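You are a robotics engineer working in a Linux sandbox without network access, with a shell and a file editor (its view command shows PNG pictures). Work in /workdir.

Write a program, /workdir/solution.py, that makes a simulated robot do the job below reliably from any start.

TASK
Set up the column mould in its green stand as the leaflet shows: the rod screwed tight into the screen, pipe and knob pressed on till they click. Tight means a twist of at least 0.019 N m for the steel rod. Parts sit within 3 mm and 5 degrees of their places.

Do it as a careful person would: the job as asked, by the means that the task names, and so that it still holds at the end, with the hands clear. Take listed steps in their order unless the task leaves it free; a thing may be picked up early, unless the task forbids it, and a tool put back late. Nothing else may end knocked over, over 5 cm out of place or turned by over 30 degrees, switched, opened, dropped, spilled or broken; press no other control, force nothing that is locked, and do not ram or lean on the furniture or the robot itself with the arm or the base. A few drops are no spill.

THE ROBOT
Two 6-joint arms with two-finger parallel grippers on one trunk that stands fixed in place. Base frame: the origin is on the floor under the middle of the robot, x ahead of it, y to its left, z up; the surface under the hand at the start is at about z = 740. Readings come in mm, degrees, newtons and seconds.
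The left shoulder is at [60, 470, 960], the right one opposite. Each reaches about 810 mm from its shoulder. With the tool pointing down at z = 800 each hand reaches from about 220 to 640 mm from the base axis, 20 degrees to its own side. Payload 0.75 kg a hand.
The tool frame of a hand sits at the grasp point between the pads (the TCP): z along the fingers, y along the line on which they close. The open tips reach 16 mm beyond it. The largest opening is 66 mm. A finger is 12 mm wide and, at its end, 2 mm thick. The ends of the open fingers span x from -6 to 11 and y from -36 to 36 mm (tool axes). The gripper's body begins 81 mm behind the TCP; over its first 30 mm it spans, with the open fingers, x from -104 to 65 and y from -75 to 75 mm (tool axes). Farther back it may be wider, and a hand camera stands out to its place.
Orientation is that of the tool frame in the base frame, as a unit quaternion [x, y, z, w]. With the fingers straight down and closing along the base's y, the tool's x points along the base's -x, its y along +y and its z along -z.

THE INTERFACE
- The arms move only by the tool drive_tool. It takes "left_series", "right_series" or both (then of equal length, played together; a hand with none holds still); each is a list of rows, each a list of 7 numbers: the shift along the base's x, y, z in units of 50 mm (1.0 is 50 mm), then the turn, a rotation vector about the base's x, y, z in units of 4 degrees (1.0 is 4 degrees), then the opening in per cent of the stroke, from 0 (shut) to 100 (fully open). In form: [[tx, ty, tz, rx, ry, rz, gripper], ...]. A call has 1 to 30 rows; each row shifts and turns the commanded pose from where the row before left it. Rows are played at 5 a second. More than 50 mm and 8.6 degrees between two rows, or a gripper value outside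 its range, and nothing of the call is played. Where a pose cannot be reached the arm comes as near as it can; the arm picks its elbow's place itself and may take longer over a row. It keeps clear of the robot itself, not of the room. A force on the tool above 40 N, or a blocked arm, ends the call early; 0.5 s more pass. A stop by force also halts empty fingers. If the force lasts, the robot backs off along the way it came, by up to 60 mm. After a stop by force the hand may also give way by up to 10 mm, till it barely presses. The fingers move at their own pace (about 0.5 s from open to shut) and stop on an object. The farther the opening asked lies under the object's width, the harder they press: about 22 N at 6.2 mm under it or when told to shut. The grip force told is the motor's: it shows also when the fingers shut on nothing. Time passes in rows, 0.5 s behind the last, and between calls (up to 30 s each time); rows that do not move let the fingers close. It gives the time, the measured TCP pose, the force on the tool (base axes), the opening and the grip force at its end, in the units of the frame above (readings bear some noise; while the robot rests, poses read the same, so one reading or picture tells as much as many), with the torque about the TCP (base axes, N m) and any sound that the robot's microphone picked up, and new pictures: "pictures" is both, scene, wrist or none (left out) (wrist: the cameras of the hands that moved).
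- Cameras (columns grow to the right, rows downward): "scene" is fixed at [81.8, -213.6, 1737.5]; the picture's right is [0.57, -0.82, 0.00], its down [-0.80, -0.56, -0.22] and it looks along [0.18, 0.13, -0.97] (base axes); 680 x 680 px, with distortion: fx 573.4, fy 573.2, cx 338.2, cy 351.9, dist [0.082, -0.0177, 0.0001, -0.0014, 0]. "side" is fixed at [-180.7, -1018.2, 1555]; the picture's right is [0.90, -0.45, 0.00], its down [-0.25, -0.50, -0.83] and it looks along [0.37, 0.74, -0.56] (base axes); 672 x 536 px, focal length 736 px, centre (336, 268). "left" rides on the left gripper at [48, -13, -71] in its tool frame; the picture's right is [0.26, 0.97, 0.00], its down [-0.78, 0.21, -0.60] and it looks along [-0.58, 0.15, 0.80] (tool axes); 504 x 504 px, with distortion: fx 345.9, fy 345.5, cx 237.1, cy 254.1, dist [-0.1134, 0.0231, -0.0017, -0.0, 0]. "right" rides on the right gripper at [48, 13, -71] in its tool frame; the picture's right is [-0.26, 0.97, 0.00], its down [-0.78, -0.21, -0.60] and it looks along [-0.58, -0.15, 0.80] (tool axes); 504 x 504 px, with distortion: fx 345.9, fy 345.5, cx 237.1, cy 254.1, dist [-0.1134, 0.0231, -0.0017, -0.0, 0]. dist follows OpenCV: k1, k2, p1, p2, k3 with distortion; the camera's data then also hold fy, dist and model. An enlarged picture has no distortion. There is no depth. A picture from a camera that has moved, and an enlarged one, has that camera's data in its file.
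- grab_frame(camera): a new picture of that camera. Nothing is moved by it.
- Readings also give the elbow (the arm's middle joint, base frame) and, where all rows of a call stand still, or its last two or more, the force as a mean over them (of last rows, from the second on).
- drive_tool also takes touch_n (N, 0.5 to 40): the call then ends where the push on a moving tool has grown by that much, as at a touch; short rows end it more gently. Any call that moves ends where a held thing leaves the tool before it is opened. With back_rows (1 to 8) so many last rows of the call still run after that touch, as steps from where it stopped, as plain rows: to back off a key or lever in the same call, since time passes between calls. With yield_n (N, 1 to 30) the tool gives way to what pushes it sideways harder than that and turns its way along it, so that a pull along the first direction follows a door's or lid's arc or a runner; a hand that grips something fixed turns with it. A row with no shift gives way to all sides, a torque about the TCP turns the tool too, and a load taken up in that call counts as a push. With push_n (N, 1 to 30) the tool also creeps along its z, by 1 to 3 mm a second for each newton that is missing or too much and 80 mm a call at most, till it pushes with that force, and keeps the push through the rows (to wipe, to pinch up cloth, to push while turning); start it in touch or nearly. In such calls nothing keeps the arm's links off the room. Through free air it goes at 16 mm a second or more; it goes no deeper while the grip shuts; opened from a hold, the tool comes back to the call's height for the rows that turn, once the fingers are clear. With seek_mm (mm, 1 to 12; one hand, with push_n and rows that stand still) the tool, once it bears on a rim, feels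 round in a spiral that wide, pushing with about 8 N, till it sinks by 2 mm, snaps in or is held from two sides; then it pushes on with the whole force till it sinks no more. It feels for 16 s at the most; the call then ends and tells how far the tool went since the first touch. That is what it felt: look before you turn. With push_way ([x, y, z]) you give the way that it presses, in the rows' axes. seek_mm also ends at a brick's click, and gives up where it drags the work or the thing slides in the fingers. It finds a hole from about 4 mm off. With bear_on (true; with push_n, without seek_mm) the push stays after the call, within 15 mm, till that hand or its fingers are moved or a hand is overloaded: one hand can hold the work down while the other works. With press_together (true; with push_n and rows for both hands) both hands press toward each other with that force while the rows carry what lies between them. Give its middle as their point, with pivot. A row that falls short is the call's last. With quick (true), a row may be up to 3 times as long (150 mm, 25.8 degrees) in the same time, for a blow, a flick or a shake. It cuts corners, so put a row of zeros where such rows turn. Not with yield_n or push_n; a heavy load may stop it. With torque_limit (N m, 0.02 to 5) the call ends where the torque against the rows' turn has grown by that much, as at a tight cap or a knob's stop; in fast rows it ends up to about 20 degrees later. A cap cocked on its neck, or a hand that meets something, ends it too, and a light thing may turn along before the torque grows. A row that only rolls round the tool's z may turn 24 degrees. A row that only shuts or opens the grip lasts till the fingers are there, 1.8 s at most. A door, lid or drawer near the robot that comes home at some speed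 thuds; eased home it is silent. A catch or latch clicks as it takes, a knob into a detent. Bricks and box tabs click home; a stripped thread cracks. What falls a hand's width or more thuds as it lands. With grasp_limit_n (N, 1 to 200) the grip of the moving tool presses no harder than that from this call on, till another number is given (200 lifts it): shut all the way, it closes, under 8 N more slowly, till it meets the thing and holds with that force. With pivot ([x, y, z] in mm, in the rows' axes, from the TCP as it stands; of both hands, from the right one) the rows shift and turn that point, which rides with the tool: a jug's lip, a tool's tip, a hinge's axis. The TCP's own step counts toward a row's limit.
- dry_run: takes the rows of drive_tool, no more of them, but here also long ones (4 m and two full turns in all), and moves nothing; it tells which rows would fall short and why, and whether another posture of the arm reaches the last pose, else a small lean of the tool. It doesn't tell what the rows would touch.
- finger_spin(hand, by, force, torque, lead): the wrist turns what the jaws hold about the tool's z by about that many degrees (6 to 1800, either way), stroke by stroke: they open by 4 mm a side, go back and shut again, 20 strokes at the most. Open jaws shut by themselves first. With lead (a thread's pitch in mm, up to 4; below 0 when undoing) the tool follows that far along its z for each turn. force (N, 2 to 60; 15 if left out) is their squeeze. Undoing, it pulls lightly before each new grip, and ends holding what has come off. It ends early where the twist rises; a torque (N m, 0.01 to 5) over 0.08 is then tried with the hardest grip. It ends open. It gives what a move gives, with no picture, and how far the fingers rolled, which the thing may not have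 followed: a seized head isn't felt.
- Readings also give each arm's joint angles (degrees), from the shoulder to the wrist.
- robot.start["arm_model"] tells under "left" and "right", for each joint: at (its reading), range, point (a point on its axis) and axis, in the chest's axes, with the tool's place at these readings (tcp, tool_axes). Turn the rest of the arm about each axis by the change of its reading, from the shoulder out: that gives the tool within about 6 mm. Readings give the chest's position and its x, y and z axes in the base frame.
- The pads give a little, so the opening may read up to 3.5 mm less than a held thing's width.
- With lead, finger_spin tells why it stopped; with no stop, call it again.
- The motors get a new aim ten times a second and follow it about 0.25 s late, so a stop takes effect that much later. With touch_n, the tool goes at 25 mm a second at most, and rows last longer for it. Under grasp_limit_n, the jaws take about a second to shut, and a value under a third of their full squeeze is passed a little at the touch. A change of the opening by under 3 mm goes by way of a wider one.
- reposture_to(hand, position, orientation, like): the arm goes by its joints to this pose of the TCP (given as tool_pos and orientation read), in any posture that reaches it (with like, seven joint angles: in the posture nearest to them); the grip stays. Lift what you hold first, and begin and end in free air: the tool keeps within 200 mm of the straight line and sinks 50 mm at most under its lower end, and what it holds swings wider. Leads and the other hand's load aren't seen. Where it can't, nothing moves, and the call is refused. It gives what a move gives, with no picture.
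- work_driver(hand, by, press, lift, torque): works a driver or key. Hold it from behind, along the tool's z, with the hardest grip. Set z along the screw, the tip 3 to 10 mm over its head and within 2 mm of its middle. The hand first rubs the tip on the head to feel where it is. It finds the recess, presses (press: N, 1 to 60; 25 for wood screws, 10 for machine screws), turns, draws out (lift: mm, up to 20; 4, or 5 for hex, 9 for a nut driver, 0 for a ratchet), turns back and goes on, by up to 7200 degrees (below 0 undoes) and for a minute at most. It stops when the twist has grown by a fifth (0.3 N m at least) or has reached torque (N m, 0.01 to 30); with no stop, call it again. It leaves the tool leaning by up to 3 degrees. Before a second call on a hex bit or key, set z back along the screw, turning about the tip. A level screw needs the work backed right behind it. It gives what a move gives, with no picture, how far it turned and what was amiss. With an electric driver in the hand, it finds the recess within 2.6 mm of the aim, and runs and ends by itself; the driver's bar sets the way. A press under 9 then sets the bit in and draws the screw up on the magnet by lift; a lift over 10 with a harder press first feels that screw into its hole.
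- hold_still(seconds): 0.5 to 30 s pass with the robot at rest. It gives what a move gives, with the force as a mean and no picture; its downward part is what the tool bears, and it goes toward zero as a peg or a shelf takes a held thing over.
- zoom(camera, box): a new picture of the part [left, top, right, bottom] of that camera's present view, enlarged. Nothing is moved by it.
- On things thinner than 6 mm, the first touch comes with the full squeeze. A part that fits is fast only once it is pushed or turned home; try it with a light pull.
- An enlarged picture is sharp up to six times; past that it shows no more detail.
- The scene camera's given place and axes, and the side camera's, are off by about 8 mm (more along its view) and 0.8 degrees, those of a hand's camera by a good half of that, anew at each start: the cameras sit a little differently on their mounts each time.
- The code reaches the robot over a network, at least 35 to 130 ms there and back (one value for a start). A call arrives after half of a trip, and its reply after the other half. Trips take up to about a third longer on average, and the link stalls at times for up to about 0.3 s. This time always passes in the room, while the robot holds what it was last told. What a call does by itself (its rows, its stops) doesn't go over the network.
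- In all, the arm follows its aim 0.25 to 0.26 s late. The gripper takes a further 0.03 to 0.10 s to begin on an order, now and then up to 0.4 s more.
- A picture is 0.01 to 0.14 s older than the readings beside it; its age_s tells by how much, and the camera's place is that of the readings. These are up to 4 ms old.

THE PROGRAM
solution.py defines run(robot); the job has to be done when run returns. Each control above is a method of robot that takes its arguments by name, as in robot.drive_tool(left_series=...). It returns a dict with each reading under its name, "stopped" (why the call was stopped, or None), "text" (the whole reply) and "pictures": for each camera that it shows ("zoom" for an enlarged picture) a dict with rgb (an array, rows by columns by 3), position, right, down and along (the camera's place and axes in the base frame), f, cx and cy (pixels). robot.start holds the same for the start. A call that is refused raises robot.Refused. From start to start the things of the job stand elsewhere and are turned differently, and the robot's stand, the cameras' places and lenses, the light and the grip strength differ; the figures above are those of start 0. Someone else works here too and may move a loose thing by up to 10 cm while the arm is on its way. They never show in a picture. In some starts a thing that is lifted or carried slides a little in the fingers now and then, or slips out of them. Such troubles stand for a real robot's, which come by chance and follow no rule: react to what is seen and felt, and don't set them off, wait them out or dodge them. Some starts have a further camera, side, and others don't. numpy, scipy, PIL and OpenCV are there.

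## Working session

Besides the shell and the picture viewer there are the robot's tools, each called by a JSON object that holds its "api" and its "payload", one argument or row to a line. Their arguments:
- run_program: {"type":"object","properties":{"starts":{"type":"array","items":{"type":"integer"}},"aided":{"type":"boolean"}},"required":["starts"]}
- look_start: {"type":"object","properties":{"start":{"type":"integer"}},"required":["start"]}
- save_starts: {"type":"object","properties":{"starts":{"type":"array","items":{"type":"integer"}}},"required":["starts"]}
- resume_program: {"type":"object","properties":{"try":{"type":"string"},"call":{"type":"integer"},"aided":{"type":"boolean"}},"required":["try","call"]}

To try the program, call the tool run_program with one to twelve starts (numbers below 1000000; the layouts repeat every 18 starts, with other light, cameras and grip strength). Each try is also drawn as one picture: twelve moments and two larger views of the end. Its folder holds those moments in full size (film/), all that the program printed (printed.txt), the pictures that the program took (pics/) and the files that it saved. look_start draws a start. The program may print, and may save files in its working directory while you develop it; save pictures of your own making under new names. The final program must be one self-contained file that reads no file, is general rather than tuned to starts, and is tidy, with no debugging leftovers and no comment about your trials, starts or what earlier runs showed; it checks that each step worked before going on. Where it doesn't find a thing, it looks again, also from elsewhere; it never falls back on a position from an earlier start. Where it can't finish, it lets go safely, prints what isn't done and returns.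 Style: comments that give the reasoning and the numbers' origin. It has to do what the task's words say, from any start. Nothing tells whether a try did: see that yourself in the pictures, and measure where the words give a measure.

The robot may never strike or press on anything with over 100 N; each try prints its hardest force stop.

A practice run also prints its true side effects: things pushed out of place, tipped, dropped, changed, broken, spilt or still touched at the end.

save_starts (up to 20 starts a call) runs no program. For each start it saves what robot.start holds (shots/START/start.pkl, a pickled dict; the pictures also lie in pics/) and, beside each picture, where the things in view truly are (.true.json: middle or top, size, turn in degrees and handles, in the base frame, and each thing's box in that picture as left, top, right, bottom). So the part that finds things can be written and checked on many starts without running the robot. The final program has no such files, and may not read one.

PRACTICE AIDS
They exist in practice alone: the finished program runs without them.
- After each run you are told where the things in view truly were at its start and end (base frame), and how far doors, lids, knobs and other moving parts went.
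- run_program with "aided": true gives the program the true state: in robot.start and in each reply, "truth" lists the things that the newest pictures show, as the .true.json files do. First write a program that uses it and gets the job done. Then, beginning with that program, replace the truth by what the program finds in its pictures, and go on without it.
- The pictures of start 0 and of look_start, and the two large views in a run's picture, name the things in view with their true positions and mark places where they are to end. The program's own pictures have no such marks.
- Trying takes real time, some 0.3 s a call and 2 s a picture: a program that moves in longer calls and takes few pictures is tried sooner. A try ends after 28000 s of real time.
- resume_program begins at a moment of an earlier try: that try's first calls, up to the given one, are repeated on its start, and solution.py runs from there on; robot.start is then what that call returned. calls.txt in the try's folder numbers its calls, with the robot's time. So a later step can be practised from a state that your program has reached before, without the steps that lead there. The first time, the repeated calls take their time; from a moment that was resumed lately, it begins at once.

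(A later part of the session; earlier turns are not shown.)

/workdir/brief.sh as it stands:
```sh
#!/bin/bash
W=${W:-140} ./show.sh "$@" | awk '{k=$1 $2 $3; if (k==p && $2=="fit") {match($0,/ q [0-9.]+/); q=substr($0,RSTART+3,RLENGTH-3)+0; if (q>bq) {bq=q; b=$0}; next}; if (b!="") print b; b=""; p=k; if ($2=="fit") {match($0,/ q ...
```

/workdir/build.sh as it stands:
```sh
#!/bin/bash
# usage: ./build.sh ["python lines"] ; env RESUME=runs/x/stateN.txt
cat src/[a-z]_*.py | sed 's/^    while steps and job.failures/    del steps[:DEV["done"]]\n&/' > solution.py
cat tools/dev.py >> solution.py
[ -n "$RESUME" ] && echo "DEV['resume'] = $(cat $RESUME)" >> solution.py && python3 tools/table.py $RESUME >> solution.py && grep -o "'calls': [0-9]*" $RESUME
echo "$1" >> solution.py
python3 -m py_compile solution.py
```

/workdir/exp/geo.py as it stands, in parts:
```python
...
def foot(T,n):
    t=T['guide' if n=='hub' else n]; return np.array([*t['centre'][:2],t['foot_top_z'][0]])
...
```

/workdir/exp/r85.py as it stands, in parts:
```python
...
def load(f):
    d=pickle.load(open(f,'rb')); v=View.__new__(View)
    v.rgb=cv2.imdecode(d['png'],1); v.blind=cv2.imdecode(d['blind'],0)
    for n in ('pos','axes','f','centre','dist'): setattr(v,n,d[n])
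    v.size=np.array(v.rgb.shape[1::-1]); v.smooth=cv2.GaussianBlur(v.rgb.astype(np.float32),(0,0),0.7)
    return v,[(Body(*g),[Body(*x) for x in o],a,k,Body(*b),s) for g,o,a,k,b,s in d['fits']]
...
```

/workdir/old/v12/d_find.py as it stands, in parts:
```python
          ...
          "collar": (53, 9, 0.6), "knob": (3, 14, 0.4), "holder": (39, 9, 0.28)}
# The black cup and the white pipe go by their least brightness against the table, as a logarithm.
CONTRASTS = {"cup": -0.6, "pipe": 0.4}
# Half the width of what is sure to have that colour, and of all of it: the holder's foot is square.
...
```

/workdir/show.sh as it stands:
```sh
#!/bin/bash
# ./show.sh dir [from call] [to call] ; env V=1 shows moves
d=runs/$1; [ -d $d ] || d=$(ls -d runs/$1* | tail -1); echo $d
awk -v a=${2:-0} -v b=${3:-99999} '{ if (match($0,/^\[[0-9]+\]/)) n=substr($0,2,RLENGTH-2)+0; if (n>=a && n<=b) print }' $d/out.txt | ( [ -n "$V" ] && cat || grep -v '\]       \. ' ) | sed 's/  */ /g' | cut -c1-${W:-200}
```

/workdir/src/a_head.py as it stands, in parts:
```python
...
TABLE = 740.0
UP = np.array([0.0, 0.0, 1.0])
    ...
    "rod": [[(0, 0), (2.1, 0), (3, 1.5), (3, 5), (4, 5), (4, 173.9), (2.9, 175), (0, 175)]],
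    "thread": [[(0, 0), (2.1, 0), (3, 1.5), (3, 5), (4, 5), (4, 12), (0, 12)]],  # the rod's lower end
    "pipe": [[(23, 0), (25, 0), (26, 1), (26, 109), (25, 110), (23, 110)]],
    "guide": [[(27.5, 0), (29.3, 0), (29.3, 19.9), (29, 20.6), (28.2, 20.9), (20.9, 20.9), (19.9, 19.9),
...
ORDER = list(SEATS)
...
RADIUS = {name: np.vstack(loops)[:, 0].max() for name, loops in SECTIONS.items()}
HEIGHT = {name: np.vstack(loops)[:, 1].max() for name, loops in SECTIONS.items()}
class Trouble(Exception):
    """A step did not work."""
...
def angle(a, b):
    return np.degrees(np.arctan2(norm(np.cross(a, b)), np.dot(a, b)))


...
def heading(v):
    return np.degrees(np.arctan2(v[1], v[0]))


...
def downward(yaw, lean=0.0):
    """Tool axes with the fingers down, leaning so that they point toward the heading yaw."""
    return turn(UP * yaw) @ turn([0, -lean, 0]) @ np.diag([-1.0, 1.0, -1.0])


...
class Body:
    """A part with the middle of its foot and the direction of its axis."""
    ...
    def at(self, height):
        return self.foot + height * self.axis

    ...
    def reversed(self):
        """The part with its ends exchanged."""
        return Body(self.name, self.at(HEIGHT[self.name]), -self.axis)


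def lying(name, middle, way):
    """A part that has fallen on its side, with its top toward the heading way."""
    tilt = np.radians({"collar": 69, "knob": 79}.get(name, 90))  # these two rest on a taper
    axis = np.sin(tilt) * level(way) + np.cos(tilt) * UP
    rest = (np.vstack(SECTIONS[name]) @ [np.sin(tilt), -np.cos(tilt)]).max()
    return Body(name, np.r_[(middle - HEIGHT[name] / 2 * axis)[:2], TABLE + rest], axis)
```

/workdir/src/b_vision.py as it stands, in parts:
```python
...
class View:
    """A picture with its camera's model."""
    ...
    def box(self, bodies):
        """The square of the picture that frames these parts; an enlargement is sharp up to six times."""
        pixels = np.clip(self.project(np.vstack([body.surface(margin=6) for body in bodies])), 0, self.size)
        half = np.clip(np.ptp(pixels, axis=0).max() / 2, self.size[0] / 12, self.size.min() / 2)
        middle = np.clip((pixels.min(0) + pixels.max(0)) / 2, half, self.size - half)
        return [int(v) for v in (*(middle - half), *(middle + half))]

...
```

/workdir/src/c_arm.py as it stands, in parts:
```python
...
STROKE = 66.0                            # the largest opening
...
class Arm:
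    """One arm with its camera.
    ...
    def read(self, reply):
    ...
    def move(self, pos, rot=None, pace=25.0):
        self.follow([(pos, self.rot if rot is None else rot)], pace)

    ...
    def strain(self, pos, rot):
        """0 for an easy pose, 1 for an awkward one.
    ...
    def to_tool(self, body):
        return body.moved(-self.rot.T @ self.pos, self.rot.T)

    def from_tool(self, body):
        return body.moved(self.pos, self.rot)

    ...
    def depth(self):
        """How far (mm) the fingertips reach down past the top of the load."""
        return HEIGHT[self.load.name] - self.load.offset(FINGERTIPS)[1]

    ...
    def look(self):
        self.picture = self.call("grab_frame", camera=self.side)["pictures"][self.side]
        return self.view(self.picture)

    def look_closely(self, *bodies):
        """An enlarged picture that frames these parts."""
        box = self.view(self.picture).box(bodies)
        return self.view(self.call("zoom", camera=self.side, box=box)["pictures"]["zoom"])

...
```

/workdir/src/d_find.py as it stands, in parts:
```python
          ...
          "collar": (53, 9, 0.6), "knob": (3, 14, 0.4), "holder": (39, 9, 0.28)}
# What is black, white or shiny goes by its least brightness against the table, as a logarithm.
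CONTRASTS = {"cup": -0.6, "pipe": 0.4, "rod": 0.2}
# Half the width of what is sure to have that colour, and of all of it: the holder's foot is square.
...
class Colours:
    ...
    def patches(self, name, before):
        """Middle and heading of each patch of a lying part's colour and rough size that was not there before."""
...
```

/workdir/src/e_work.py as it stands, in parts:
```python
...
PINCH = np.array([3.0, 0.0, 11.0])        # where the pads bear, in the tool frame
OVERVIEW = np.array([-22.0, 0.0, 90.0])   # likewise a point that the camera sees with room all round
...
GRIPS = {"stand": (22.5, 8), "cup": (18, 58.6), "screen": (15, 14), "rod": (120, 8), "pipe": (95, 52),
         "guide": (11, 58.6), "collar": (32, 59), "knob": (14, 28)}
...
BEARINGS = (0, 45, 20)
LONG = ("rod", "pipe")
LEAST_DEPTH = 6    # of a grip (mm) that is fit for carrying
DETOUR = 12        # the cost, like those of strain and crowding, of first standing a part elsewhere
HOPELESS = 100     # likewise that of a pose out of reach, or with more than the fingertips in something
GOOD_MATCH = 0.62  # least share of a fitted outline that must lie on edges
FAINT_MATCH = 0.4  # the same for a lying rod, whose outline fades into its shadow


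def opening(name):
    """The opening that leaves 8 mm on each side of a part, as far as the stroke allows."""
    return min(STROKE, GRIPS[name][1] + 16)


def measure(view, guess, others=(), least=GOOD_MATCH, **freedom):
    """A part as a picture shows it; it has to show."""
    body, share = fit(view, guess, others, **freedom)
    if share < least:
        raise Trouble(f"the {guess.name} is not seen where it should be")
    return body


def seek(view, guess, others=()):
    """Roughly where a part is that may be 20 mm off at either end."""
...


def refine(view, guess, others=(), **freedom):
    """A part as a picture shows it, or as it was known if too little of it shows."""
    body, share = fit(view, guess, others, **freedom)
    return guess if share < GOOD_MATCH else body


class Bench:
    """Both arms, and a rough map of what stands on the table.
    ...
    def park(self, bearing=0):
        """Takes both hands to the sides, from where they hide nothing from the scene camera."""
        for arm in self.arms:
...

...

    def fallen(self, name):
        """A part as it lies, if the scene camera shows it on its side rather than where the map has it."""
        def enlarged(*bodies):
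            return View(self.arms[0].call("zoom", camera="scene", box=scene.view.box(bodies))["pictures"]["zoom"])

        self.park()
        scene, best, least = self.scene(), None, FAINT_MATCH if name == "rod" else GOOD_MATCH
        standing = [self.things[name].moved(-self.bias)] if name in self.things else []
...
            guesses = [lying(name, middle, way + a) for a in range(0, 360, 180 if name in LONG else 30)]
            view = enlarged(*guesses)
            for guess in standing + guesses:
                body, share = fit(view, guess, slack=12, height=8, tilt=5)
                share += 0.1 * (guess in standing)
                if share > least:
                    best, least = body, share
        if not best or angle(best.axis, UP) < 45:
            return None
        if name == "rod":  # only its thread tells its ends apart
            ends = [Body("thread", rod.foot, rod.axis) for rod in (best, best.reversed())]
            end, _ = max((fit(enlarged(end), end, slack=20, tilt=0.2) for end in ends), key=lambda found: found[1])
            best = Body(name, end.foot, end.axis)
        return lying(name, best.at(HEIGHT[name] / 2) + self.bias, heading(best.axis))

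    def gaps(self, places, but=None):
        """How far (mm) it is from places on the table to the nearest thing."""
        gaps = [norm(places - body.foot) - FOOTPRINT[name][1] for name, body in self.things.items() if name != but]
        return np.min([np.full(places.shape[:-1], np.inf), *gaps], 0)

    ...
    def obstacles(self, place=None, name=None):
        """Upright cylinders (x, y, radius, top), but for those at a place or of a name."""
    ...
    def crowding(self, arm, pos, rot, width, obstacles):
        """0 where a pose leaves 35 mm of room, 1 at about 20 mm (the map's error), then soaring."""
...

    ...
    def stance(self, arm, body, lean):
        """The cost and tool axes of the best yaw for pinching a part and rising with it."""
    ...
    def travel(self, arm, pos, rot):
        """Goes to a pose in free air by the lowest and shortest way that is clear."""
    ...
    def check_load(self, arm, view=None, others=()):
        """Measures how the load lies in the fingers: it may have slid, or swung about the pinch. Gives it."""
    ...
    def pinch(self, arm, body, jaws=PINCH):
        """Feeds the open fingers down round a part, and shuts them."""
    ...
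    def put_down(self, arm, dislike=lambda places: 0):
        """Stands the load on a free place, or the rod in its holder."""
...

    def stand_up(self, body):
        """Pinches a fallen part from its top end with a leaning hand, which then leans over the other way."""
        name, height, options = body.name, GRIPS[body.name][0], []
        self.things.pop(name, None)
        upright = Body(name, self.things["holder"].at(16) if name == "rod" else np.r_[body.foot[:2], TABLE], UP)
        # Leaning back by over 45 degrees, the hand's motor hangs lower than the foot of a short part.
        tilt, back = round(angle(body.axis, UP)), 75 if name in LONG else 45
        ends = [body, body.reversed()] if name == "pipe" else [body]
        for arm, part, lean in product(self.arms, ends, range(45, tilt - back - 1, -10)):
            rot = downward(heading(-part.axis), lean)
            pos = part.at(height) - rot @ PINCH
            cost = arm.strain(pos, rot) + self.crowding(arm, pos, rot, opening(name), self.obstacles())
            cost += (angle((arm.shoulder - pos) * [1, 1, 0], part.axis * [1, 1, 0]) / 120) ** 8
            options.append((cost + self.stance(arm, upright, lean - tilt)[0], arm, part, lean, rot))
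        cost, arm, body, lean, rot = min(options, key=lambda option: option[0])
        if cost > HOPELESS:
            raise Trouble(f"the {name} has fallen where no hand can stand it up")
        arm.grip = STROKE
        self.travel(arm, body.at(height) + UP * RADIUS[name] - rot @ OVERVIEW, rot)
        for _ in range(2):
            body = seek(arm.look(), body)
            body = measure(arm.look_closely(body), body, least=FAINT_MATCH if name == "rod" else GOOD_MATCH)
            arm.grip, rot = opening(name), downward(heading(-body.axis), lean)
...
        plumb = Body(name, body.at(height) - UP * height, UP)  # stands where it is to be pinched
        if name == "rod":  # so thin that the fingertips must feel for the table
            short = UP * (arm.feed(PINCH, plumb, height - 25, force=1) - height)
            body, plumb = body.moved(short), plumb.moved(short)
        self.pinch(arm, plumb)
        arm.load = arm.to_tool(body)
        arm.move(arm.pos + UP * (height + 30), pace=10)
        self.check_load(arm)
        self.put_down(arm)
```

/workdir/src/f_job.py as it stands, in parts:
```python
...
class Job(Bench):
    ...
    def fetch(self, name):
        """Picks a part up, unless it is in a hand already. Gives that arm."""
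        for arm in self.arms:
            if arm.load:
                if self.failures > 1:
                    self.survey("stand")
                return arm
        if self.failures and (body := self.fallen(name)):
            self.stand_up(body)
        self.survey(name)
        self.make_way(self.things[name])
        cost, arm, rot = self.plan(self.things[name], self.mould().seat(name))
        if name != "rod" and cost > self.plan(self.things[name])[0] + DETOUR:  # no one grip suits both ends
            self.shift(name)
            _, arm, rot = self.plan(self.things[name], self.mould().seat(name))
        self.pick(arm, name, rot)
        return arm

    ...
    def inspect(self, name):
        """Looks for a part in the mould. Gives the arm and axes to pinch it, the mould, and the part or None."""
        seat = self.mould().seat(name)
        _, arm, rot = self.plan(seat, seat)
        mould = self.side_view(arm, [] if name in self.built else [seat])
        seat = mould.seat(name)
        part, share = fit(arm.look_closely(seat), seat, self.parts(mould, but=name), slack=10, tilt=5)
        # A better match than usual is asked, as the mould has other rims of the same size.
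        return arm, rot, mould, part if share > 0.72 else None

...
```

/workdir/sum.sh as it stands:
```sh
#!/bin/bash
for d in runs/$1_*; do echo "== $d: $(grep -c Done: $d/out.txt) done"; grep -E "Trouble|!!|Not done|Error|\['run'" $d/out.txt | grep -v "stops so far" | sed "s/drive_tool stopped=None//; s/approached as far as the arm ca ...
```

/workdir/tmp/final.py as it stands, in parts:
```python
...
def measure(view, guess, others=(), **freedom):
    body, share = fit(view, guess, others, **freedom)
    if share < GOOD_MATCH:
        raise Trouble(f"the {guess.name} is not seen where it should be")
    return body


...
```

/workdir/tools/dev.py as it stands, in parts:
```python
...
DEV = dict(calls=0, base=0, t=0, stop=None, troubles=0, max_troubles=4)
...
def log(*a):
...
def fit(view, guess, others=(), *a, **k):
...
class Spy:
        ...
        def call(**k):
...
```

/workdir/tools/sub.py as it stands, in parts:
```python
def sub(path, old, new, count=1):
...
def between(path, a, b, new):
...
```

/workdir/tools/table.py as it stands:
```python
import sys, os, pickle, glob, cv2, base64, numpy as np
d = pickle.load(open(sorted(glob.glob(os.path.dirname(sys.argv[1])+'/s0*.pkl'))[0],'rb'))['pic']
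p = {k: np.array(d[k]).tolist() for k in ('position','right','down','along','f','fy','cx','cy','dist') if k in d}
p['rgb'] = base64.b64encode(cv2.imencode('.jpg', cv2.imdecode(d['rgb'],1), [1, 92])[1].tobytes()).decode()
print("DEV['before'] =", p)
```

```bash
cd /workdir && mkdir -p old/v13rod && cp src/*.py old/v13rod/ && python3 - <<'E'
exec(open('tools/sub.py').read())
between('a','    "thread": [[','    "pipe": [[(23','')
sub('d','''# What is black, white or shiny goes by its least brightness against the table, as a logarithm.
CONTRASTS = {"cup": -0.6, "pipe": 0.4, "rod": 0.2}''','''# The black cup and the white pipe go by their least brightness against the table, as a logarithm.
CONTRASTS = {"cup": -0.6, "pipe": 0.4}''')
sub('e','LONG = ("rod", "pipe")\n','')
sub('e','FAINT_MATCH = 0.4  # the same for a lying rod, whose outline fades into its shadow\n','SURE_MATCH = 0.72  # the same where something else might pass for the part\n')
sub('e','others=(), least=GOOD_MATCH, **freedom','others=(), **freedom')
sub('e','''    if share < least:
        raise Trouble(f"the {guess.name} is not seen where''','''    if share < GOOD_MATCH:
        raise Trouble(f"the {guess.name} is not seen where''')
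sub('f','''        # A better match than usual is asked, as the mould has other rims of the same size.
        return arm, rot, mould, part if share > 0.72 else None''','''        return arm, rot, mould, part if share > SURE_MATCH else None  # the mould has other rims of the same size''')
between('e','    def fallen(self','    def gaps(self','''    def fallen(self, name):
        """A part as it lies, if the scene camera shows that it has fallen on its side."""
        self.park()
        scene, best, least = self.scene(), None, SURE_MATCH
        for middle, way in scene.patches(name, self.before):
            guesses = [lying(name, middle, way + a) for a in range(0, 360, 360 if name == "pipe" else 30)]
            view = View(self.arms[0].call("zoom", camera="scene", box=scene.view.box(guesses))["pictures"]["zoom"])
            for guess in [Body(name, middle, UP), *guesses]:
                body, share = fit(view, guess, slack=12, height=8, tilt=5)
                if share > least:
                    best, least = body, share
        if best and angle(best.axis, UP) > 45:
            return lying(name, best.at(HEIGHT[name] / 2) + self.bias, heading(best.axis))
        return None

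''')
between('e','    def stand_up(self',None,'''    def stand_up(self, body):
        """Pinches a fallen part from its top end with a leaning hand, which then leans over the other way."""
        name, height, options = body.name, GRIPS[body.name][0], []
        self.things.pop(name, None)
        upright = Body(name, np.r_[body.foot[:2], TABLE], UP)
        # Leaning back by over 45 degrees, the hand's motor would hang lower than the foot of a short part.
        tilt, back = round(angle(body.axis, UP)), 75 if name == "pipe" else 45
        ends = [body, Body(name, body.at(HEIGHT[name]), -body.axis)] if name == "pipe" else [body]
        for arm, part, lean in product(self.arms, ends, range(45, tilt - back - 1, -10)):
            rot = downward(heading(-part.axis), lean)
            pos = part.at(height) - rot @ PINCH
            cost = arm.strain(pos, rot) + self.crowding(arm, pos, rot, opening(name), self.obstacles())
            cost += (angle(arm.shoulder - pos, part.axis) / 115) ** 12  # the last joint cannot go right round
            options.append((cost + self.stance(arm, upright, lean - tilt)[0], arm, part, lean, rot))
        cost, arm, body, lean, rot = min(options, key=lambda option: option[0])
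        if cost > HOPELESS:
            raise Trouble(f"the {name} has fallen where no hand can stand it up")
        arm.grip = STROKE
        self.travel(arm, body.at(height) + UP * RADIUS[name] - rot @ OVERVIEW, rot)
        for _ in range(2):  # the second look is from right above
            body = seek(arm.look(), body)
            body = measure(arm.look_closely(body), body)
            arm.grip, rot = opening(name), downward(heading(-body.axis), lean)
            arm.move(body.at(height) + UP * (RADIUS[name] + 25) - rot @ PINCH, rot, pace=10)
        self.pinch(arm, Body(name, body.at(height) - UP * height, UP))
        arm.load = arm.to_tool(body)
        arm.move(arm.pos + UP * (height + 30), pace=10)
        self.check_load(arm)
        self.put_down(arm)
''')
sub('f','if self.failures and (body := self.fallen(name)):','if self.failures and name != "rod" and (body := self.fallen(name)):')
sub('f','''            if arm.load:
                afresh = arm.load.name != "rod" and (self.failures == 3 or arm.depth() < LEAST_DEPTH)
                if afresh or arm.lean() < -20:
                    self.put_down(arm)''','''            if arm.load and arm.load.name != "rod":
                if self.failures == 3 or arm.depth() < LEAST_DEPTH or arm.lean() < -20:
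                    self.put_down(arm)''')
E
sed -i "s|sorted(glob.glob(os.path.dirname(sys.argv\[1\])+'/s0\*.pkl'))\[0\]|sorted(glob.glob(os.path.dirname(sys.argv[1])+'/s0*.pkl'))[0]|" tools/table.py
RESUME=runs/058_start114/state6.txt ./build.sh "DEV['max_troubles']=8"; grep -c . runs/058_start114/calls.txt; sed -n '419,424p' runs/058_start114/calls.txt | cut -c1-100
```

```text
'calls': 396
579
419 565.8 s drive_tool
420 567.4 s drive_tool
421 567.5 s zoom
422 570.3 s drive_tool
423 571.3 s drive_tool
424 572.7 s drive_tool
```

```bash
cd /workdir && python3 - <<'E'
exec(open('tools/sub.py').read())
between('a','\n    def reversed(self)','\n\ndef lying','')
E
sed -n '138,160p' src/a_head.py
RESUME=runs/058_start114/state6.txt ./build.sh "DEV['max_troubles']=8
DEV['resume']['calls']=428; DEV['resume']['extra']['failures']=1; del DEV['resume']['things']['pipe']
for d in DEV['resume']['arms']: d['grip']=66
hook(Job, '__init__', lambda j, r, robot: [setattr(a, 'aim', a.q) for a in j.arms])"
```

```text
    def takes(self, body, below, aside, tilt):
        """Whether another body's foot is below that height, within so many mm and degrees of the axis."""
        off, height = self.offset(body.foot)
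        return height < below and norm(off) < aside and angle(body.axis, self.axis) < tilt

    def seat(self, name):
        """A part as it is to sit in this mould."""
        return Body(name, self.at(SEATS[name]), self.axis)


def lying(name, middle, way):
    """A part that has fallen on its side, with its top toward the heading way."""
    tilt = np.radians({"collar": 69, "knob": 79}.get(name, 90))  # these two rest on a taper
    axis = np.sin(tilt) * level(way) + np.cos(tilt) * UP
    rest = (np.vstack(SECTIONS[name]) @ [np.sin(tilt), -np.cos(tilt)]).max()
    return Body(name, np.r_[(middle - HEIGHT[name] / 2 * axis)[:2], TABLE + rest], axis)

'calls': 396
```

{"api": "resume_program", "payload": {
  "try": "058_start114",
  "call": 428,
  "aided": true
}}

```text
start 114: the program ran to its end; ended at 997 s after 340 calls; force stops 0; side effects: none; picture: runs/065_start114/film.png
truly, at the start (base frame, mm): iron stand middle [594.0, -55.0, 752.0], turned -89.0 degrees; end cup middle [405.0, -169.0, 753.0], turned -85.0 degrees; flower screen middle [361.0, -268.0, 751.0], turned 102.0 degrees; rod guide middle [411.0, -350.0, 750.0], turned 75.0 degrees; pouring collar middle [458.0, 69.0, 760.0], turned 126.0 degrees; steel rod middle [562.0, -225.0, 843.0], turned -116.0 degrees; mould pipe middle [527.0, 183.0, 795.0], turned -100.0 degrees; pull knob middle [596.0, -375.0, 751.0], turned -19.0 degrees; rod holder middle [562.0, -225.0, 764.0], turned -116.0 degrees
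truly, at the end (base frame, mm): iron stand middle [399.0, -86.0, 752.0], turned -86.0 degrees; end cup middle [400.0, -86.0, 767.0], turned -87.0 degrees; flower screen middle [400.0, -87.0, 769.0], turned 117.0 degrees; rod guide middle [400.0, -86.0, 869.0], turned 104.0 degrees; pouring collar middle [400.0, -85.0, 891.0], turned 159.0 degrees; steel rod middle [400.0, -87.0, 863.0], turned 51.0 degrees; mould pipe middle [400.0, -86.0, 813.0], turned 166.0 degrees; pull knob middle [400.0, -87.0, 949.0], turned 33.0 degrees
done 14 troubles 0 calls 768 t 997.2 cpu 73
```

```bash
cd /workdir; ./sum.sh 065; ./brief.sh 065 428 520 | grep -vE " q 0\.[0-3]" | head -50
```

```text
== runs/065_start114: 8 done
[584] !! ['heard: snap']
[760] !! ['heard: snap']
runs/065_start114
[431] survey stand bias [ 7.3 -13.6] {'holder': [576, -234], 'stand': [16, -13], 'guide': [16, -9], 'collar': [10, -13], 'knob': [14, -6]}
[435] fit mould to rod [399. -79.8 744.2] tilt [-0.1 -1.6] q 0.96 n 91 moved [-15.8 18.8 4.2] | stand [399.0, -86.0] z740.0 t0 y-86.0
[436] fit mould to rod [398.9 -79.5 743.5] tilt [-0.1 -1.9] q 0.96 n 108 moved [-0.1 0.3 -0.7] | stand [399.0, -86.0] z740.0 t0 y-86.0
[436] skew right [-0.4 -2.8 0.1]
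[442] fit pipe [527. 212.2 758.7] tilt [-10.5 56.3] q 1.00 n 344 moved [ 2. 0.1 -7.3] | pipe [514.0, 264.0] z736.0 t90 y-170.0
[442] FALLEN pipe (array([524.2, 252.7, 766. ]), 101) pipe [514.0, 264.0] z736.0 t90 y-170.0
[446] fit pipe [536.7 211.1 774.9] tilt [-14.4 55.4] q 0.99 n 147 moved [ 2.4 12.6 8.9] | pipe [514.0, 264.0] z736.0 t90 y-170.0
[447] fit pipe [536. 211.2 774.2] tilt [-14.5 55.4] q 0.96 n 244 moved [-0.7 0.1 -0.7] | pipe [514.0, 264.0] z736.0 t90 y-170.0
[449] fit pipe [532.1 211.1 773.2] tilt [-14.5 55.4] q 0.99 n 167 moved [-3.8 -0.2 -1. ] | pipe [514.0, 264.0] z736.0 t90 y-170.0
[450] fit pipe [533.5 210.8 775.1] tilt [-14.5 55.4] q 0.99 n 249 moved [ 1.3 -0.3 1.9] | pipe [514.0, 264.0] z736.0 t90 y-170.0
[462] feed pipe to 95: 95.4 n 11 miss [0.6 1. ] push -0.5 | pipe [514.0, 264.0] z736.0 t90 y-170.0
[463] grip left 0 -> 50.7
[465] fit pipe [533.7 215.3 885.8] tilt [-15.2 55.2] q 0.96 n 187 moved [ 0.5 2.7 -8.1] | pipe [513.0, 267.0] z847.0 t87 y-158.0
[465] load pipe pinch [-1.8 0.1 -1.8] h 93.7 axis [43.9 -0.6] w 50.2
[469] fit pipe [386.7 286. 769.9] tilt [ 0.1 -0.4] q 0.87 n 186 moved [-0.1 0.1 0. ] | pipe [388.0, 282.0] z769.0 t3 y-104.0
[469] load pipe pinch [-1.9 0.1 -1.8] h 93.7 axis [43.9 -0.5] w 50.2
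[475] feed pipe to -30: 0.5 n 4 miss [-0.8 1.8] push 4.7 | pipe [388.0, 284.0] z740.0 t3 y-105.0
[476] grip left 66 -> 66.3
[481] survey pipe bias [ 7.3 -13.6] {'holder': [576, -234], 'stand': [16, -13], 'guide': [16, -9], 'collar': [10, -13], 'knob': [12, -6], 'p
[481] plan pipe [394.5 269.6]->[394.5 269.6] left cost 0.0 lean 0 yaw -0
[481] plan pipe [394.5 269.6]->[414.8 -98.6] left cost 7.5 lean 45 yaw 60
[481] plan pipe [394.5 269.6]->[394.5 269.6] left cost 0.0 lean 0 yaw -0
[485] fit pipe [382.2 290.1 736.2] tilt [-0.9 3. ] q 1.00 n 145 moved [-12.3 20.4 -2.2] | pipe [386.0, 285.0] z740.0 t0 y-105.0
[486] fit pipe [382.2 290.2 735.9] tilt [-0.8 3.1] q 1.00 n 306 moved [-0. 0.1 -0.3] | pipe [386.0, 285.0] z740.0 t0 y-105.0
[486] skew left [3.1 0.8 0. ]
[488] fit pipe [386. 293.7 738.6] tilt [0.1 0.3] q 1.00 n 176 moved [ 6.1 -5.1 -0.1] | pipe [386.0, 285.0] z740.0 t0 y-105.0
[496] feed pipe to 95: 94.0 n 7 miss [-0.4 0.9] push -2.4 | pipe [386.0, 285.0] z740.0 t0 y-105.0
[497] grip left 0 -> 50.3
[499] fit pipe [383.8 295.9 761.7] tilt [-0.1 0.3] q 1.00 n 206 moved [0.8 1.6 1. ] | pipe [383.0, 288.0] z763.0 t0 y-104.0
[499] load pipe pinch [ 0.2 0.1 -0.2] h 92.8 axis [-44.4 -0.1] w 50.3
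[506] fit pipe [411.9 -97.9 956.6] tilt [ 1.1 -0.8] q 1.00 n 210 moved [-0.5 0.6 -0.3] | pipe [415.0, -104.0] z956.0 t5 y170.0
[506] load pipe pinch [ 0.3 0.1 -0.3] h 93.2 axis [-45. -0.] w 50.3
[510] fit mould to rod [398.2 -87.6 738.3] tilt [0.1 0.1] q 0.94 n 118 moved [-16.6 11. -1.7] | stand [399.0, -86.0] z740.0 t0 y-86.0
[511] fit mould to rod [398. -87.3 737.7] tilt [ 0. -0.1] q 0.95 n 144 moved [-0.2 0.3 -0.6] | stand [399.0, -86.0] z740.0 t0 y-86.0
[511] skew right [-0.5 -2.8 0.1]
[512] fit pipe [ 418.1 -104.6 956.5] tilt [-4.3 1. ] q 0.89 n 125 moved [ 22.9 -17.6 2.4] | pipe [414.0, -103.0] z957.0 t5 y171.0
[512] fit mould to rod [397.8 -87.8 737.3] tilt [0. 0.1] q 0.95 n 125 moved [-0.2 -0.2 -0.2] | stand [399.0, -86.0] z740.0 t0 y-86.0
[512] skew left [ 1.3 -4.6 0.1]
[512] watch off (array([ 20.2, -17. , 0. ]), np.float64(219.15732226574323)) moved [-13.3 14.5 -1.8] | pipe [414.0, -103.0] z957.0 t5 y171.0
[512] takes pipe False off [ 20.2 -17. ] h 219.2<inf tilt 4.4
[515] fit pipe [402. -84. 961.] tilt [ 0.2 -0.1] q 1.00 n 210 moved [ 0.3 -0.4 0.2] | pipe [400.0, -88.0] z960.0 t1 y171.0
[515] load pipe pinch [ 0. 0.1 -0. ] h 92.9 axis [-44.5 -0.1] w 50.3
[516] fit mould to rod [396.5 -88.7 735.5] tilt [0.2 0.2] q 0.97 n 116 moved [-1.5 -1. -4.5] | stand [399.0, -86.0] z740.0 t0 y-86.0
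[517] fit mould to rod [396.5 -88.5 735.2] tilt [0.2 0.1] q 0.94 n 143 moved [-0. 0.1 -0.3] | stand [399.0, -86.0] z740.0 t0 y-86.0
[517] skew right [-0.4 -3. 0.1]
[518] fit pipe [398.3 -87.8 956.6] tilt [ 0.5 -0.3] q 0.78 n 129 moved [ 0.1 0.2 -1.9] | pipe [400.0, -88.0] z960.0 t1 y171.0
[518] fit mould to rod [397.5 -88.3 735.7] tilt [0. 0.1] q 0.96 n 127 moved [-0.1 -0.2 0. ] | stand [399.0, -86.0] z740.0 t0 y-86.0
[518] skew left [ 1.7 -4.3 0.1]
[518] watch off (array([0.6, 0.3, 0. ]), np.float64(220.88083091046417)) moved [-0.5 0.5 1.9] | pipe [400.0, -88.0] z960.0 t1 y171.0; cup [3
```

```bash
cd /workdir && cat > exp/dropper.py <<'E'
_travel, _drive = Bench.travel, Arm.drive
def travel(s, arm, *a):
    if arm.load and arm.load.name in DEV['drops'] and len(s.built) == ORDER.index(arm.load.name):
        DEV['drops'].remove(arm.load.name); DEV['row'] = int(abs(arm.pos[0] * 1000)) % 6 + 3
    try: _travel(s, arm, *a)
    finally: DEV['row'] = None
def drive(a, aims, *x, **k):
    n = DEV.get('row')
    if not n: return _drive(a, aims, *x, **k)
    if n > len(aims):
        DEV['row'] = n - len(aims); return _drive(a, aims, *x, **k)
    _drive(a, aims[:n]); a.grip = min(STROKE, a.width + 5)
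    _drive(a, (aims[n:n + 1] or aims[-1:]) * 4); a.grip = 0; _drive(a, [a.aim] * 3)
    log('DROPPED from', a.from_tool(a.load).foot)
    raise Trouble('dropped on purpose')
Bench.travel, Arm.drive = travel, drive
E
./build.sh "DEV['max_troubles']=10; DEV['drops']=['pipe','guide','collar','knob']
$(cat exp/dropper.py)"; mkdir -p old/v13 && cp src/*.py old/v13
```

```text
(no output)
```

{"api": "run_program", "payload": {
  "starts": [120,121,122,123,124,125,126,127],
  "aided": true
}}

```text
start 120: the program ran to its end; ended at 1126 s after 802 calls; force stops 0; side effects: none; picture: runs/066_start120/film.png
truly, at the start (base frame, mm): iron stand middle [500.0, -54.0, 752.0], turned -90.0 degrees; end cup middle [491.0, 249.0, 753.0], turned -1.0 degrees; flower screen middle [439.0, 109.0, 751.0], turned -139.0 degrees; rod guide middle [398.0, -315.0, 750.0], turned 126.0 degrees; pouring collar middle [546.0, 82.0, 760.0], turned -47.0 degrees; steel rod middle [488.0, -197.0, 843.0], turned -91.0 degrees; mould pipe middle [285.0, 84.0, 795.0], turned 70.0 degrees; pull knob middle [336.0, -155.0, 751.0], turned -111.0 degrees; rod holder middle [488.0, -197.0, 764.0], turned -91.0 degrees
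truly, at the end (base frame, mm): iron stand middle [304.0, -51.0, 752.0], turned -82.0 degrees; end cup middle [305.0, -51.0, 767.0], turned -2.0 degrees; flower screen middle [305.0, -52.0, 769.0], turned -63.0 degrees; rod guide middle [305.0, -51.0, 869.0], turned 133.0 degrees; pouring collar middle [304.0, -51.0, 891.0], turned -62.0 degrees; steel rod middle [305.0, -52.0, 863.0], turned 170.0 degrees; mould pipe middle [305.0, -51.0, 813.0], turned 94.0 degrees; pull knob middle [305.0, -52.0, 949.0], turned 153.0 degrees; rod holder middle [488.0, -197.0, 764.0], turned -91.0 degrees
done 14 troubles 5 calls 802 t 1126.2 cpu 270

start 121: the program ran to its end; ended at 1533 s after 1112 calls; force stops 0; side effects: none; picture: runs/066_start121/film.png
truly, at the start (base frame, mm): iron stand middle [425.0, -70.0, 752.0], turned -81.0 degrees; end cup middle [326.0, 74.0, 753.0], turned -83.0 degrees; flower screen middle [561.0, 85.0, 751.0], turned 18.0 degrees; rod guide middle [405.0, -279.0, 750.0], turned 175.0 degrees; pouring collar middle [279.0, 187.0, 760.0], turned -23.0 degrees; steel rod middle [518.0, -253.0, 843.0], turned -73.0 degrees; mould pipe middle [408.0, 95.0, 795.0], turned 177.0 degrees; pull knob middle [458.0, -387.0, 751.0], turned 83.0 degrees; rod holder middle [518.0, -253.0, 764.0], turned -73.0 degrees; column mould leaflet middle [726.0, 14.0, 873.0], turned -91.0 degrees
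truly, at the end (base frame, mm): iron stand middle [302.0, -55.0, 752.0], turned -83.0 degrees; end cup middle [302.0, -55.0, 767.0], turned -127.0 degrees; flower screen middle [302.0, -56.0, 769.0], turned -174.0 degrees; rod guide middle [302.0, -56.0, 869.0], turned -174.0 degrees; pouring collar middle [262.0, 133.0, 765.0], turned 32.0 degrees; steel rod middle [302.0, -56.0, 863.0], turned -123.0 degrees; mould pipe middle [302.0, -55.0, 813.0], turned -122.0 degrees; pull knob middle [458.0, -387.0, 751.0], turned 83.0 degrees; rod holder middle [517.0, -254.0, 764.0], turned -73.0 degrees
done 10 troubles 9 calls 1112 t 1532.5 cpu 285

start 122: the program ran to its end; ended at 1269 s after 929 calls; force stops 0; side effects: none; picture: runs/066_start122/film.png
truly, at the start (base frame, mm): iron stand middle [497.0, -52.0, 752.0], turned -98.0 degrees; end cup middle [297.0, -164.0, 753.0], turned -8.0 degrees; flower screen middle [308.0, -366.0, 751.0], turned -96.0 degrees; rod guide middle [363.0, -243.0, 750.0], turned 92.0 degrees; pouring collar middle [316.0, 258.0, 760.0], turned 44.0 degrees; steel rod middle [472.0, -240.0, 843.0], turned -58.0 degrees; mould pipe middle [387.0, 107.0, 795.0], turned 112.0 degrees; pull knob middle [241.0, -239.0, 751.0], turned -174.0 degrees; rod holder middle [472.0, -240.0, 764.0], turned -58.0 degrees
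truly, at the end (base frame, mm): iron stand middle [302.0, -48.0, 752.0], turned -90.0 degrees; end cup middle [303.0, -48.0, 767.0], turned -26.0 degrees; flower screen middle [303.0, -48.0, 769.0], turned -52.0 degrees; rod guide middle [303.0, -48.0, 869.0], turned -169.0 degrees; pouring collar middle [303.0, -47.0, 891.0], turned 120.0 degrees; steel rod middle [303.0, -48.0, 863.0], turned 112.0 degrees; mould pipe middle [303.0, -48.0, 813.0], turned -75.0 degrees; pull knob middle [303.0, -48.0, 949.0], turned 121.0 degrees; rod holder middle [471.0, -240.0, 764.0], turned -58.0 degrees
done 14 troubles 5 calls 929 t 1268.6 cpu 257

start 123: the program ran to its end; ended at 1345 s after 948 calls; force stops 0; side effects: none; picture: runs/066_start123/film.png
truly, at the start (base frame, mm): iron stand middle [364.0, -25.0, 752.0], turned -90.0 degrees; end cup middle [326.0, 93.0, 753.0], turned 173.0 degrees; flower screen middle [326.0, -186.0, 751.0], turned 174.0 degrees; rod guide middle [331.0, -308.0, 750.0], turned 101.0 degrees; pouring collar middle [440.0, 206.0, 760.0], turned 81.0 degrees; steel rod middle [418.0, -165.0, 843.0], turned -90.0 degrees; mould pipe middle [273.0, 345.0, 795.0], turned -169.0 degrees; pull knob middle [509.0, -87.0, 751.0], turned -145.0 degrees; rod holder middle [418.0, -165.0, 764.0], turned -90.0 degrees; column mould leaflet middle [691.0, 96.0, 873.0], turned -81.0 degrees
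truly, at the end (base frame, mm): iron stand middle [279.0, -47.0, 752.0], turned -81.0 degrees; end cup middle [279.0, -47.0, 767.0], turned 162.0 degrees; flower screen middle [279.0, -47.0, 769.0], turned -156.0 degrees; rod guide middle [279.0, -46.0, 869.0], turned 102.0 degrees; pouring collar middle [279.0, -47.0, 891.0], turned 127.0 degrees; steel rod middle [279.0, -47.0, 863.0], turned 167.0 degrees; mould pipe middle [279.0, -47.0, 813.0], turned -151.0 degrees; pull knob middle [439.0, -133.0, 767.0], turned -134.0 degrees; rod holder middle [417.0, -166.0, 764.0], turned -90.0 degrees
done 12 troubles 10 calls 948 t 1345.1 cpu 342

start 124: the program ran to its end; ended at 1258 s after 765 calls; force stops 0; side effects: none; picture: runs/066_start124/film.png
truly, at the start (base frame, mm): iron stand middle [359.0, -23.0, 752.0], turned -81.0 degrees; end cup middle [270.0, 114.0, 753.0], turned 130.0 degrees; flower screen middle [391.0, 122.0, 751.0], turned -98.0 degrees; rod guide middle [395.0, -340.0, 750.0], turned 106.0 degrees; pouring collar middle [352.0, 241.0, 760.0], turned 177.0 degrees; steel rod middle [410.0, -169.0, 843.0], turned -85.0 degrees; mould pipe middle [471.0, 111.0, 795.0], turned -31.0 degrees; pull knob middle [484.0, -38.0, 751.0], turned -9.0 degrees; rod holder middle [410.0, -169.0, 764.0], turned -85.0 degrees
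truly, at the end (base frame, mm): iron stand middle [275.0, -60.0, 752.0], turned -79.0 degrees; end cup middle [276.0, -61.0, 767.0], turned 122.0 degrees; flower screen middle [276.0, -62.0, 769.0], turned -7.0 degrees; rod guide middle [276.0, -61.0, 869.0], turned 117.0 degrees; pouring collar middle [405.0, 129.0, 760.0], turned -80.0 degrees; steel rod middle [276.0, -62.0, 863.0], turned 175.0 degrees; mould pipe middle [276.0, -61.0, 813.0], turned 174.0 degrees; pull knob middle [484.0, -38.0, 751.0], turned -9.0 degrees; rod holder middle [410.0, -169.0, 764.0], turned -85.0 degrees
done 10 troubles 8 calls 765 t 1257.5 cpu 366

start 125: the program ran to its end; ended at 1243 s after 884 calls; force stops 0; side effects: none; picture: runs/066_start125/film.png
truly, at the start (base frame, mm): iron stand middle [315.0, 84.0, 752.0], turned 169.0 degrees; end cup middle [476.0, 124.0, 753.0], turned -93.0 degrees; flower screen middle [422.0, -293.0, 751.0], turned 38.0 degrees; rod guide middle [376.0, -117.0, 750.0], turned -28.0 degrees; pouring collar middle [510.0, -56.0, 760.0], turned 146.0 degrees; steel rod middle [537.0, -230.0, 843.0], turned -64.0 degrees; mould pipe middle [397.0, 277.0, 795.0], turned 142.0 degrees; pull knob middle [254.0, -93.0, 751.0], turned -148.0 degrees; rod holder middle [537.0, -230.0, 764.0], turned -64.0 degrees
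truly, at the end (base frame, mm): iron stand middle [298.0, -30.0, 752.0], turned 167.0 degrees; end cup middle [298.0, -30.0, 767.0], turned -130.0 degrees; flower screen middle [299.0, -31.0, 769.0], turned -115.0 degrees; rod guide middle [298.0, -31.0, 869.0], turned -114.0 degrees; pouring collar middle [298.0, -31.0, 891.0], turned 168.0 degrees; steel rod middle [299.0, -31.0, 863.0], turned -75.0 degrees; mould pipe middle [298.0, -30.0, 813.0], turned 44.0 degrees; pull knob middle [299.0, -31.0, 949.0], turned 165.0 degrees; rod holder middle [537.0, -230.0, 764.0], turned -64.0 degrees
done 14 troubles 4 calls 884 t 1243.2 cpu 253

start 126: the program ran to its end; ended at 1367 s after 952 calls; force stops 0; side effects: none; picture: runs/066_start126/film.png
truly, at the start (base frame, mm): iron stand middle [402.0, -37.0, 752.0], turned 5.0 degrees; end cup middle [474.0, 163.0, 753.0], turned 149.0 degrees; flower screen middle [324.0, -408.0, 751.0], turned -115.0 degrees; rod guide middle [285.0, -298.0, 750.0], turned -140.0 degrees; pouring collar middle [241.0, 115.0, 760.0], turned -49.0 degrees; steel rod middle [398.0, -278.0, 843.0], turned -90.0 degrees; mould pipe middle [253.0, -13.0, 795.0], turned -131.0 degrees; pull knob middle [402.0, -410.0, 751.0], turned -21.0 degrees; rod holder middle [398.0, -278.0, 764.0], turned -90.0 degrees; column mould leaflet middle [644.0, -205.0, 873.0], turned -100.0 degrees
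truly, at the end (base frame, mm): iron stand middle [280.0, -62.0, 752.0], turned 6.0 degrees; end cup middle [280.0, -62.0, 767.0], turned 119.0 degrees; flower screen middle [280.0, -61.0, 769.0], turned 3.0 degrees; rod guide middle [280.0, -62.0, 869.0], turned 159.0 degrees; pouring collar middle [279.0, -61.0, 891.0], turned 83.0 degrees; steel rod middle [280.0, -62.0, 863.0], turned 156.0 degrees; mould pipe middle [280.0, -62.0, 813.0], turned 78.0 degrees; pull knob middle [280.0, -62.0, 949.0], turned 106.0 degrees; rod holder middle [396.0, -278.0, 764.0], turned -90.0 degrees
done 14 troubles 6 calls 952 t 1366.5 cpu 242

start 127: the program ran to its end; ended at 1692 s after 1060 calls; force stops 0; side effects: none; picture: runs/066_start127/film.png
truly, at the start (base frame, mm): iron stand middle [478.0, -4.0, 752.0], turned 169.0 degrees; end cup middle [258.0, 116.0, 753.0], turned -80.0 degrees; flower screen middle [454.0, 143.0, 751.0], turned 154.0 degrees; rod guide middle [282.0, -155.0, 750.0], turned 99.0 degrees; pouring collar middle [324.0, -20.0, 760.0], turned 128.0 degrees; steel rod middle [402.0, -166.0, 843.0], turned -64.0 degrees; mould pipe middle [519.0, 241.0, 795.0], turned -150.0 degrees; pull knob middle [303.0, -290.0, 751.0], turned -174.0 degrees; rod holder middle [402.0, -166.0, 764.0], turned -64.0 degrees
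truly, at the end (base frame, mm): iron stand middle [299.0, -26.0, 752.0], turned 169.0 degrees; end cup middle [299.0, -26.0, 767.0], turned -19.0 degrees; flower screen middle [299.0, -25.0, 769.0], turned -57.0 degrees; rod guide middle [299.0, -25.0, 869.0], turned 45.0 degrees; pouring collar middle [299.0, -24.0, 891.0], turned 103.0 degrees; steel rod middle [299.0, -25.0, 863.0], turned -85.0 degrees; mould pipe middle [299.0, -26.0, 813.0], turned 90.0 degrees; pull knob middle [295.0, -291.0, 751.0], turned -9.0 degrees; rod holder middle [400.0, -167.0, 764.0], turned -64.0 degrees
done 12 troubles 9 calls 1060 t 1692.1 cpu 482
```

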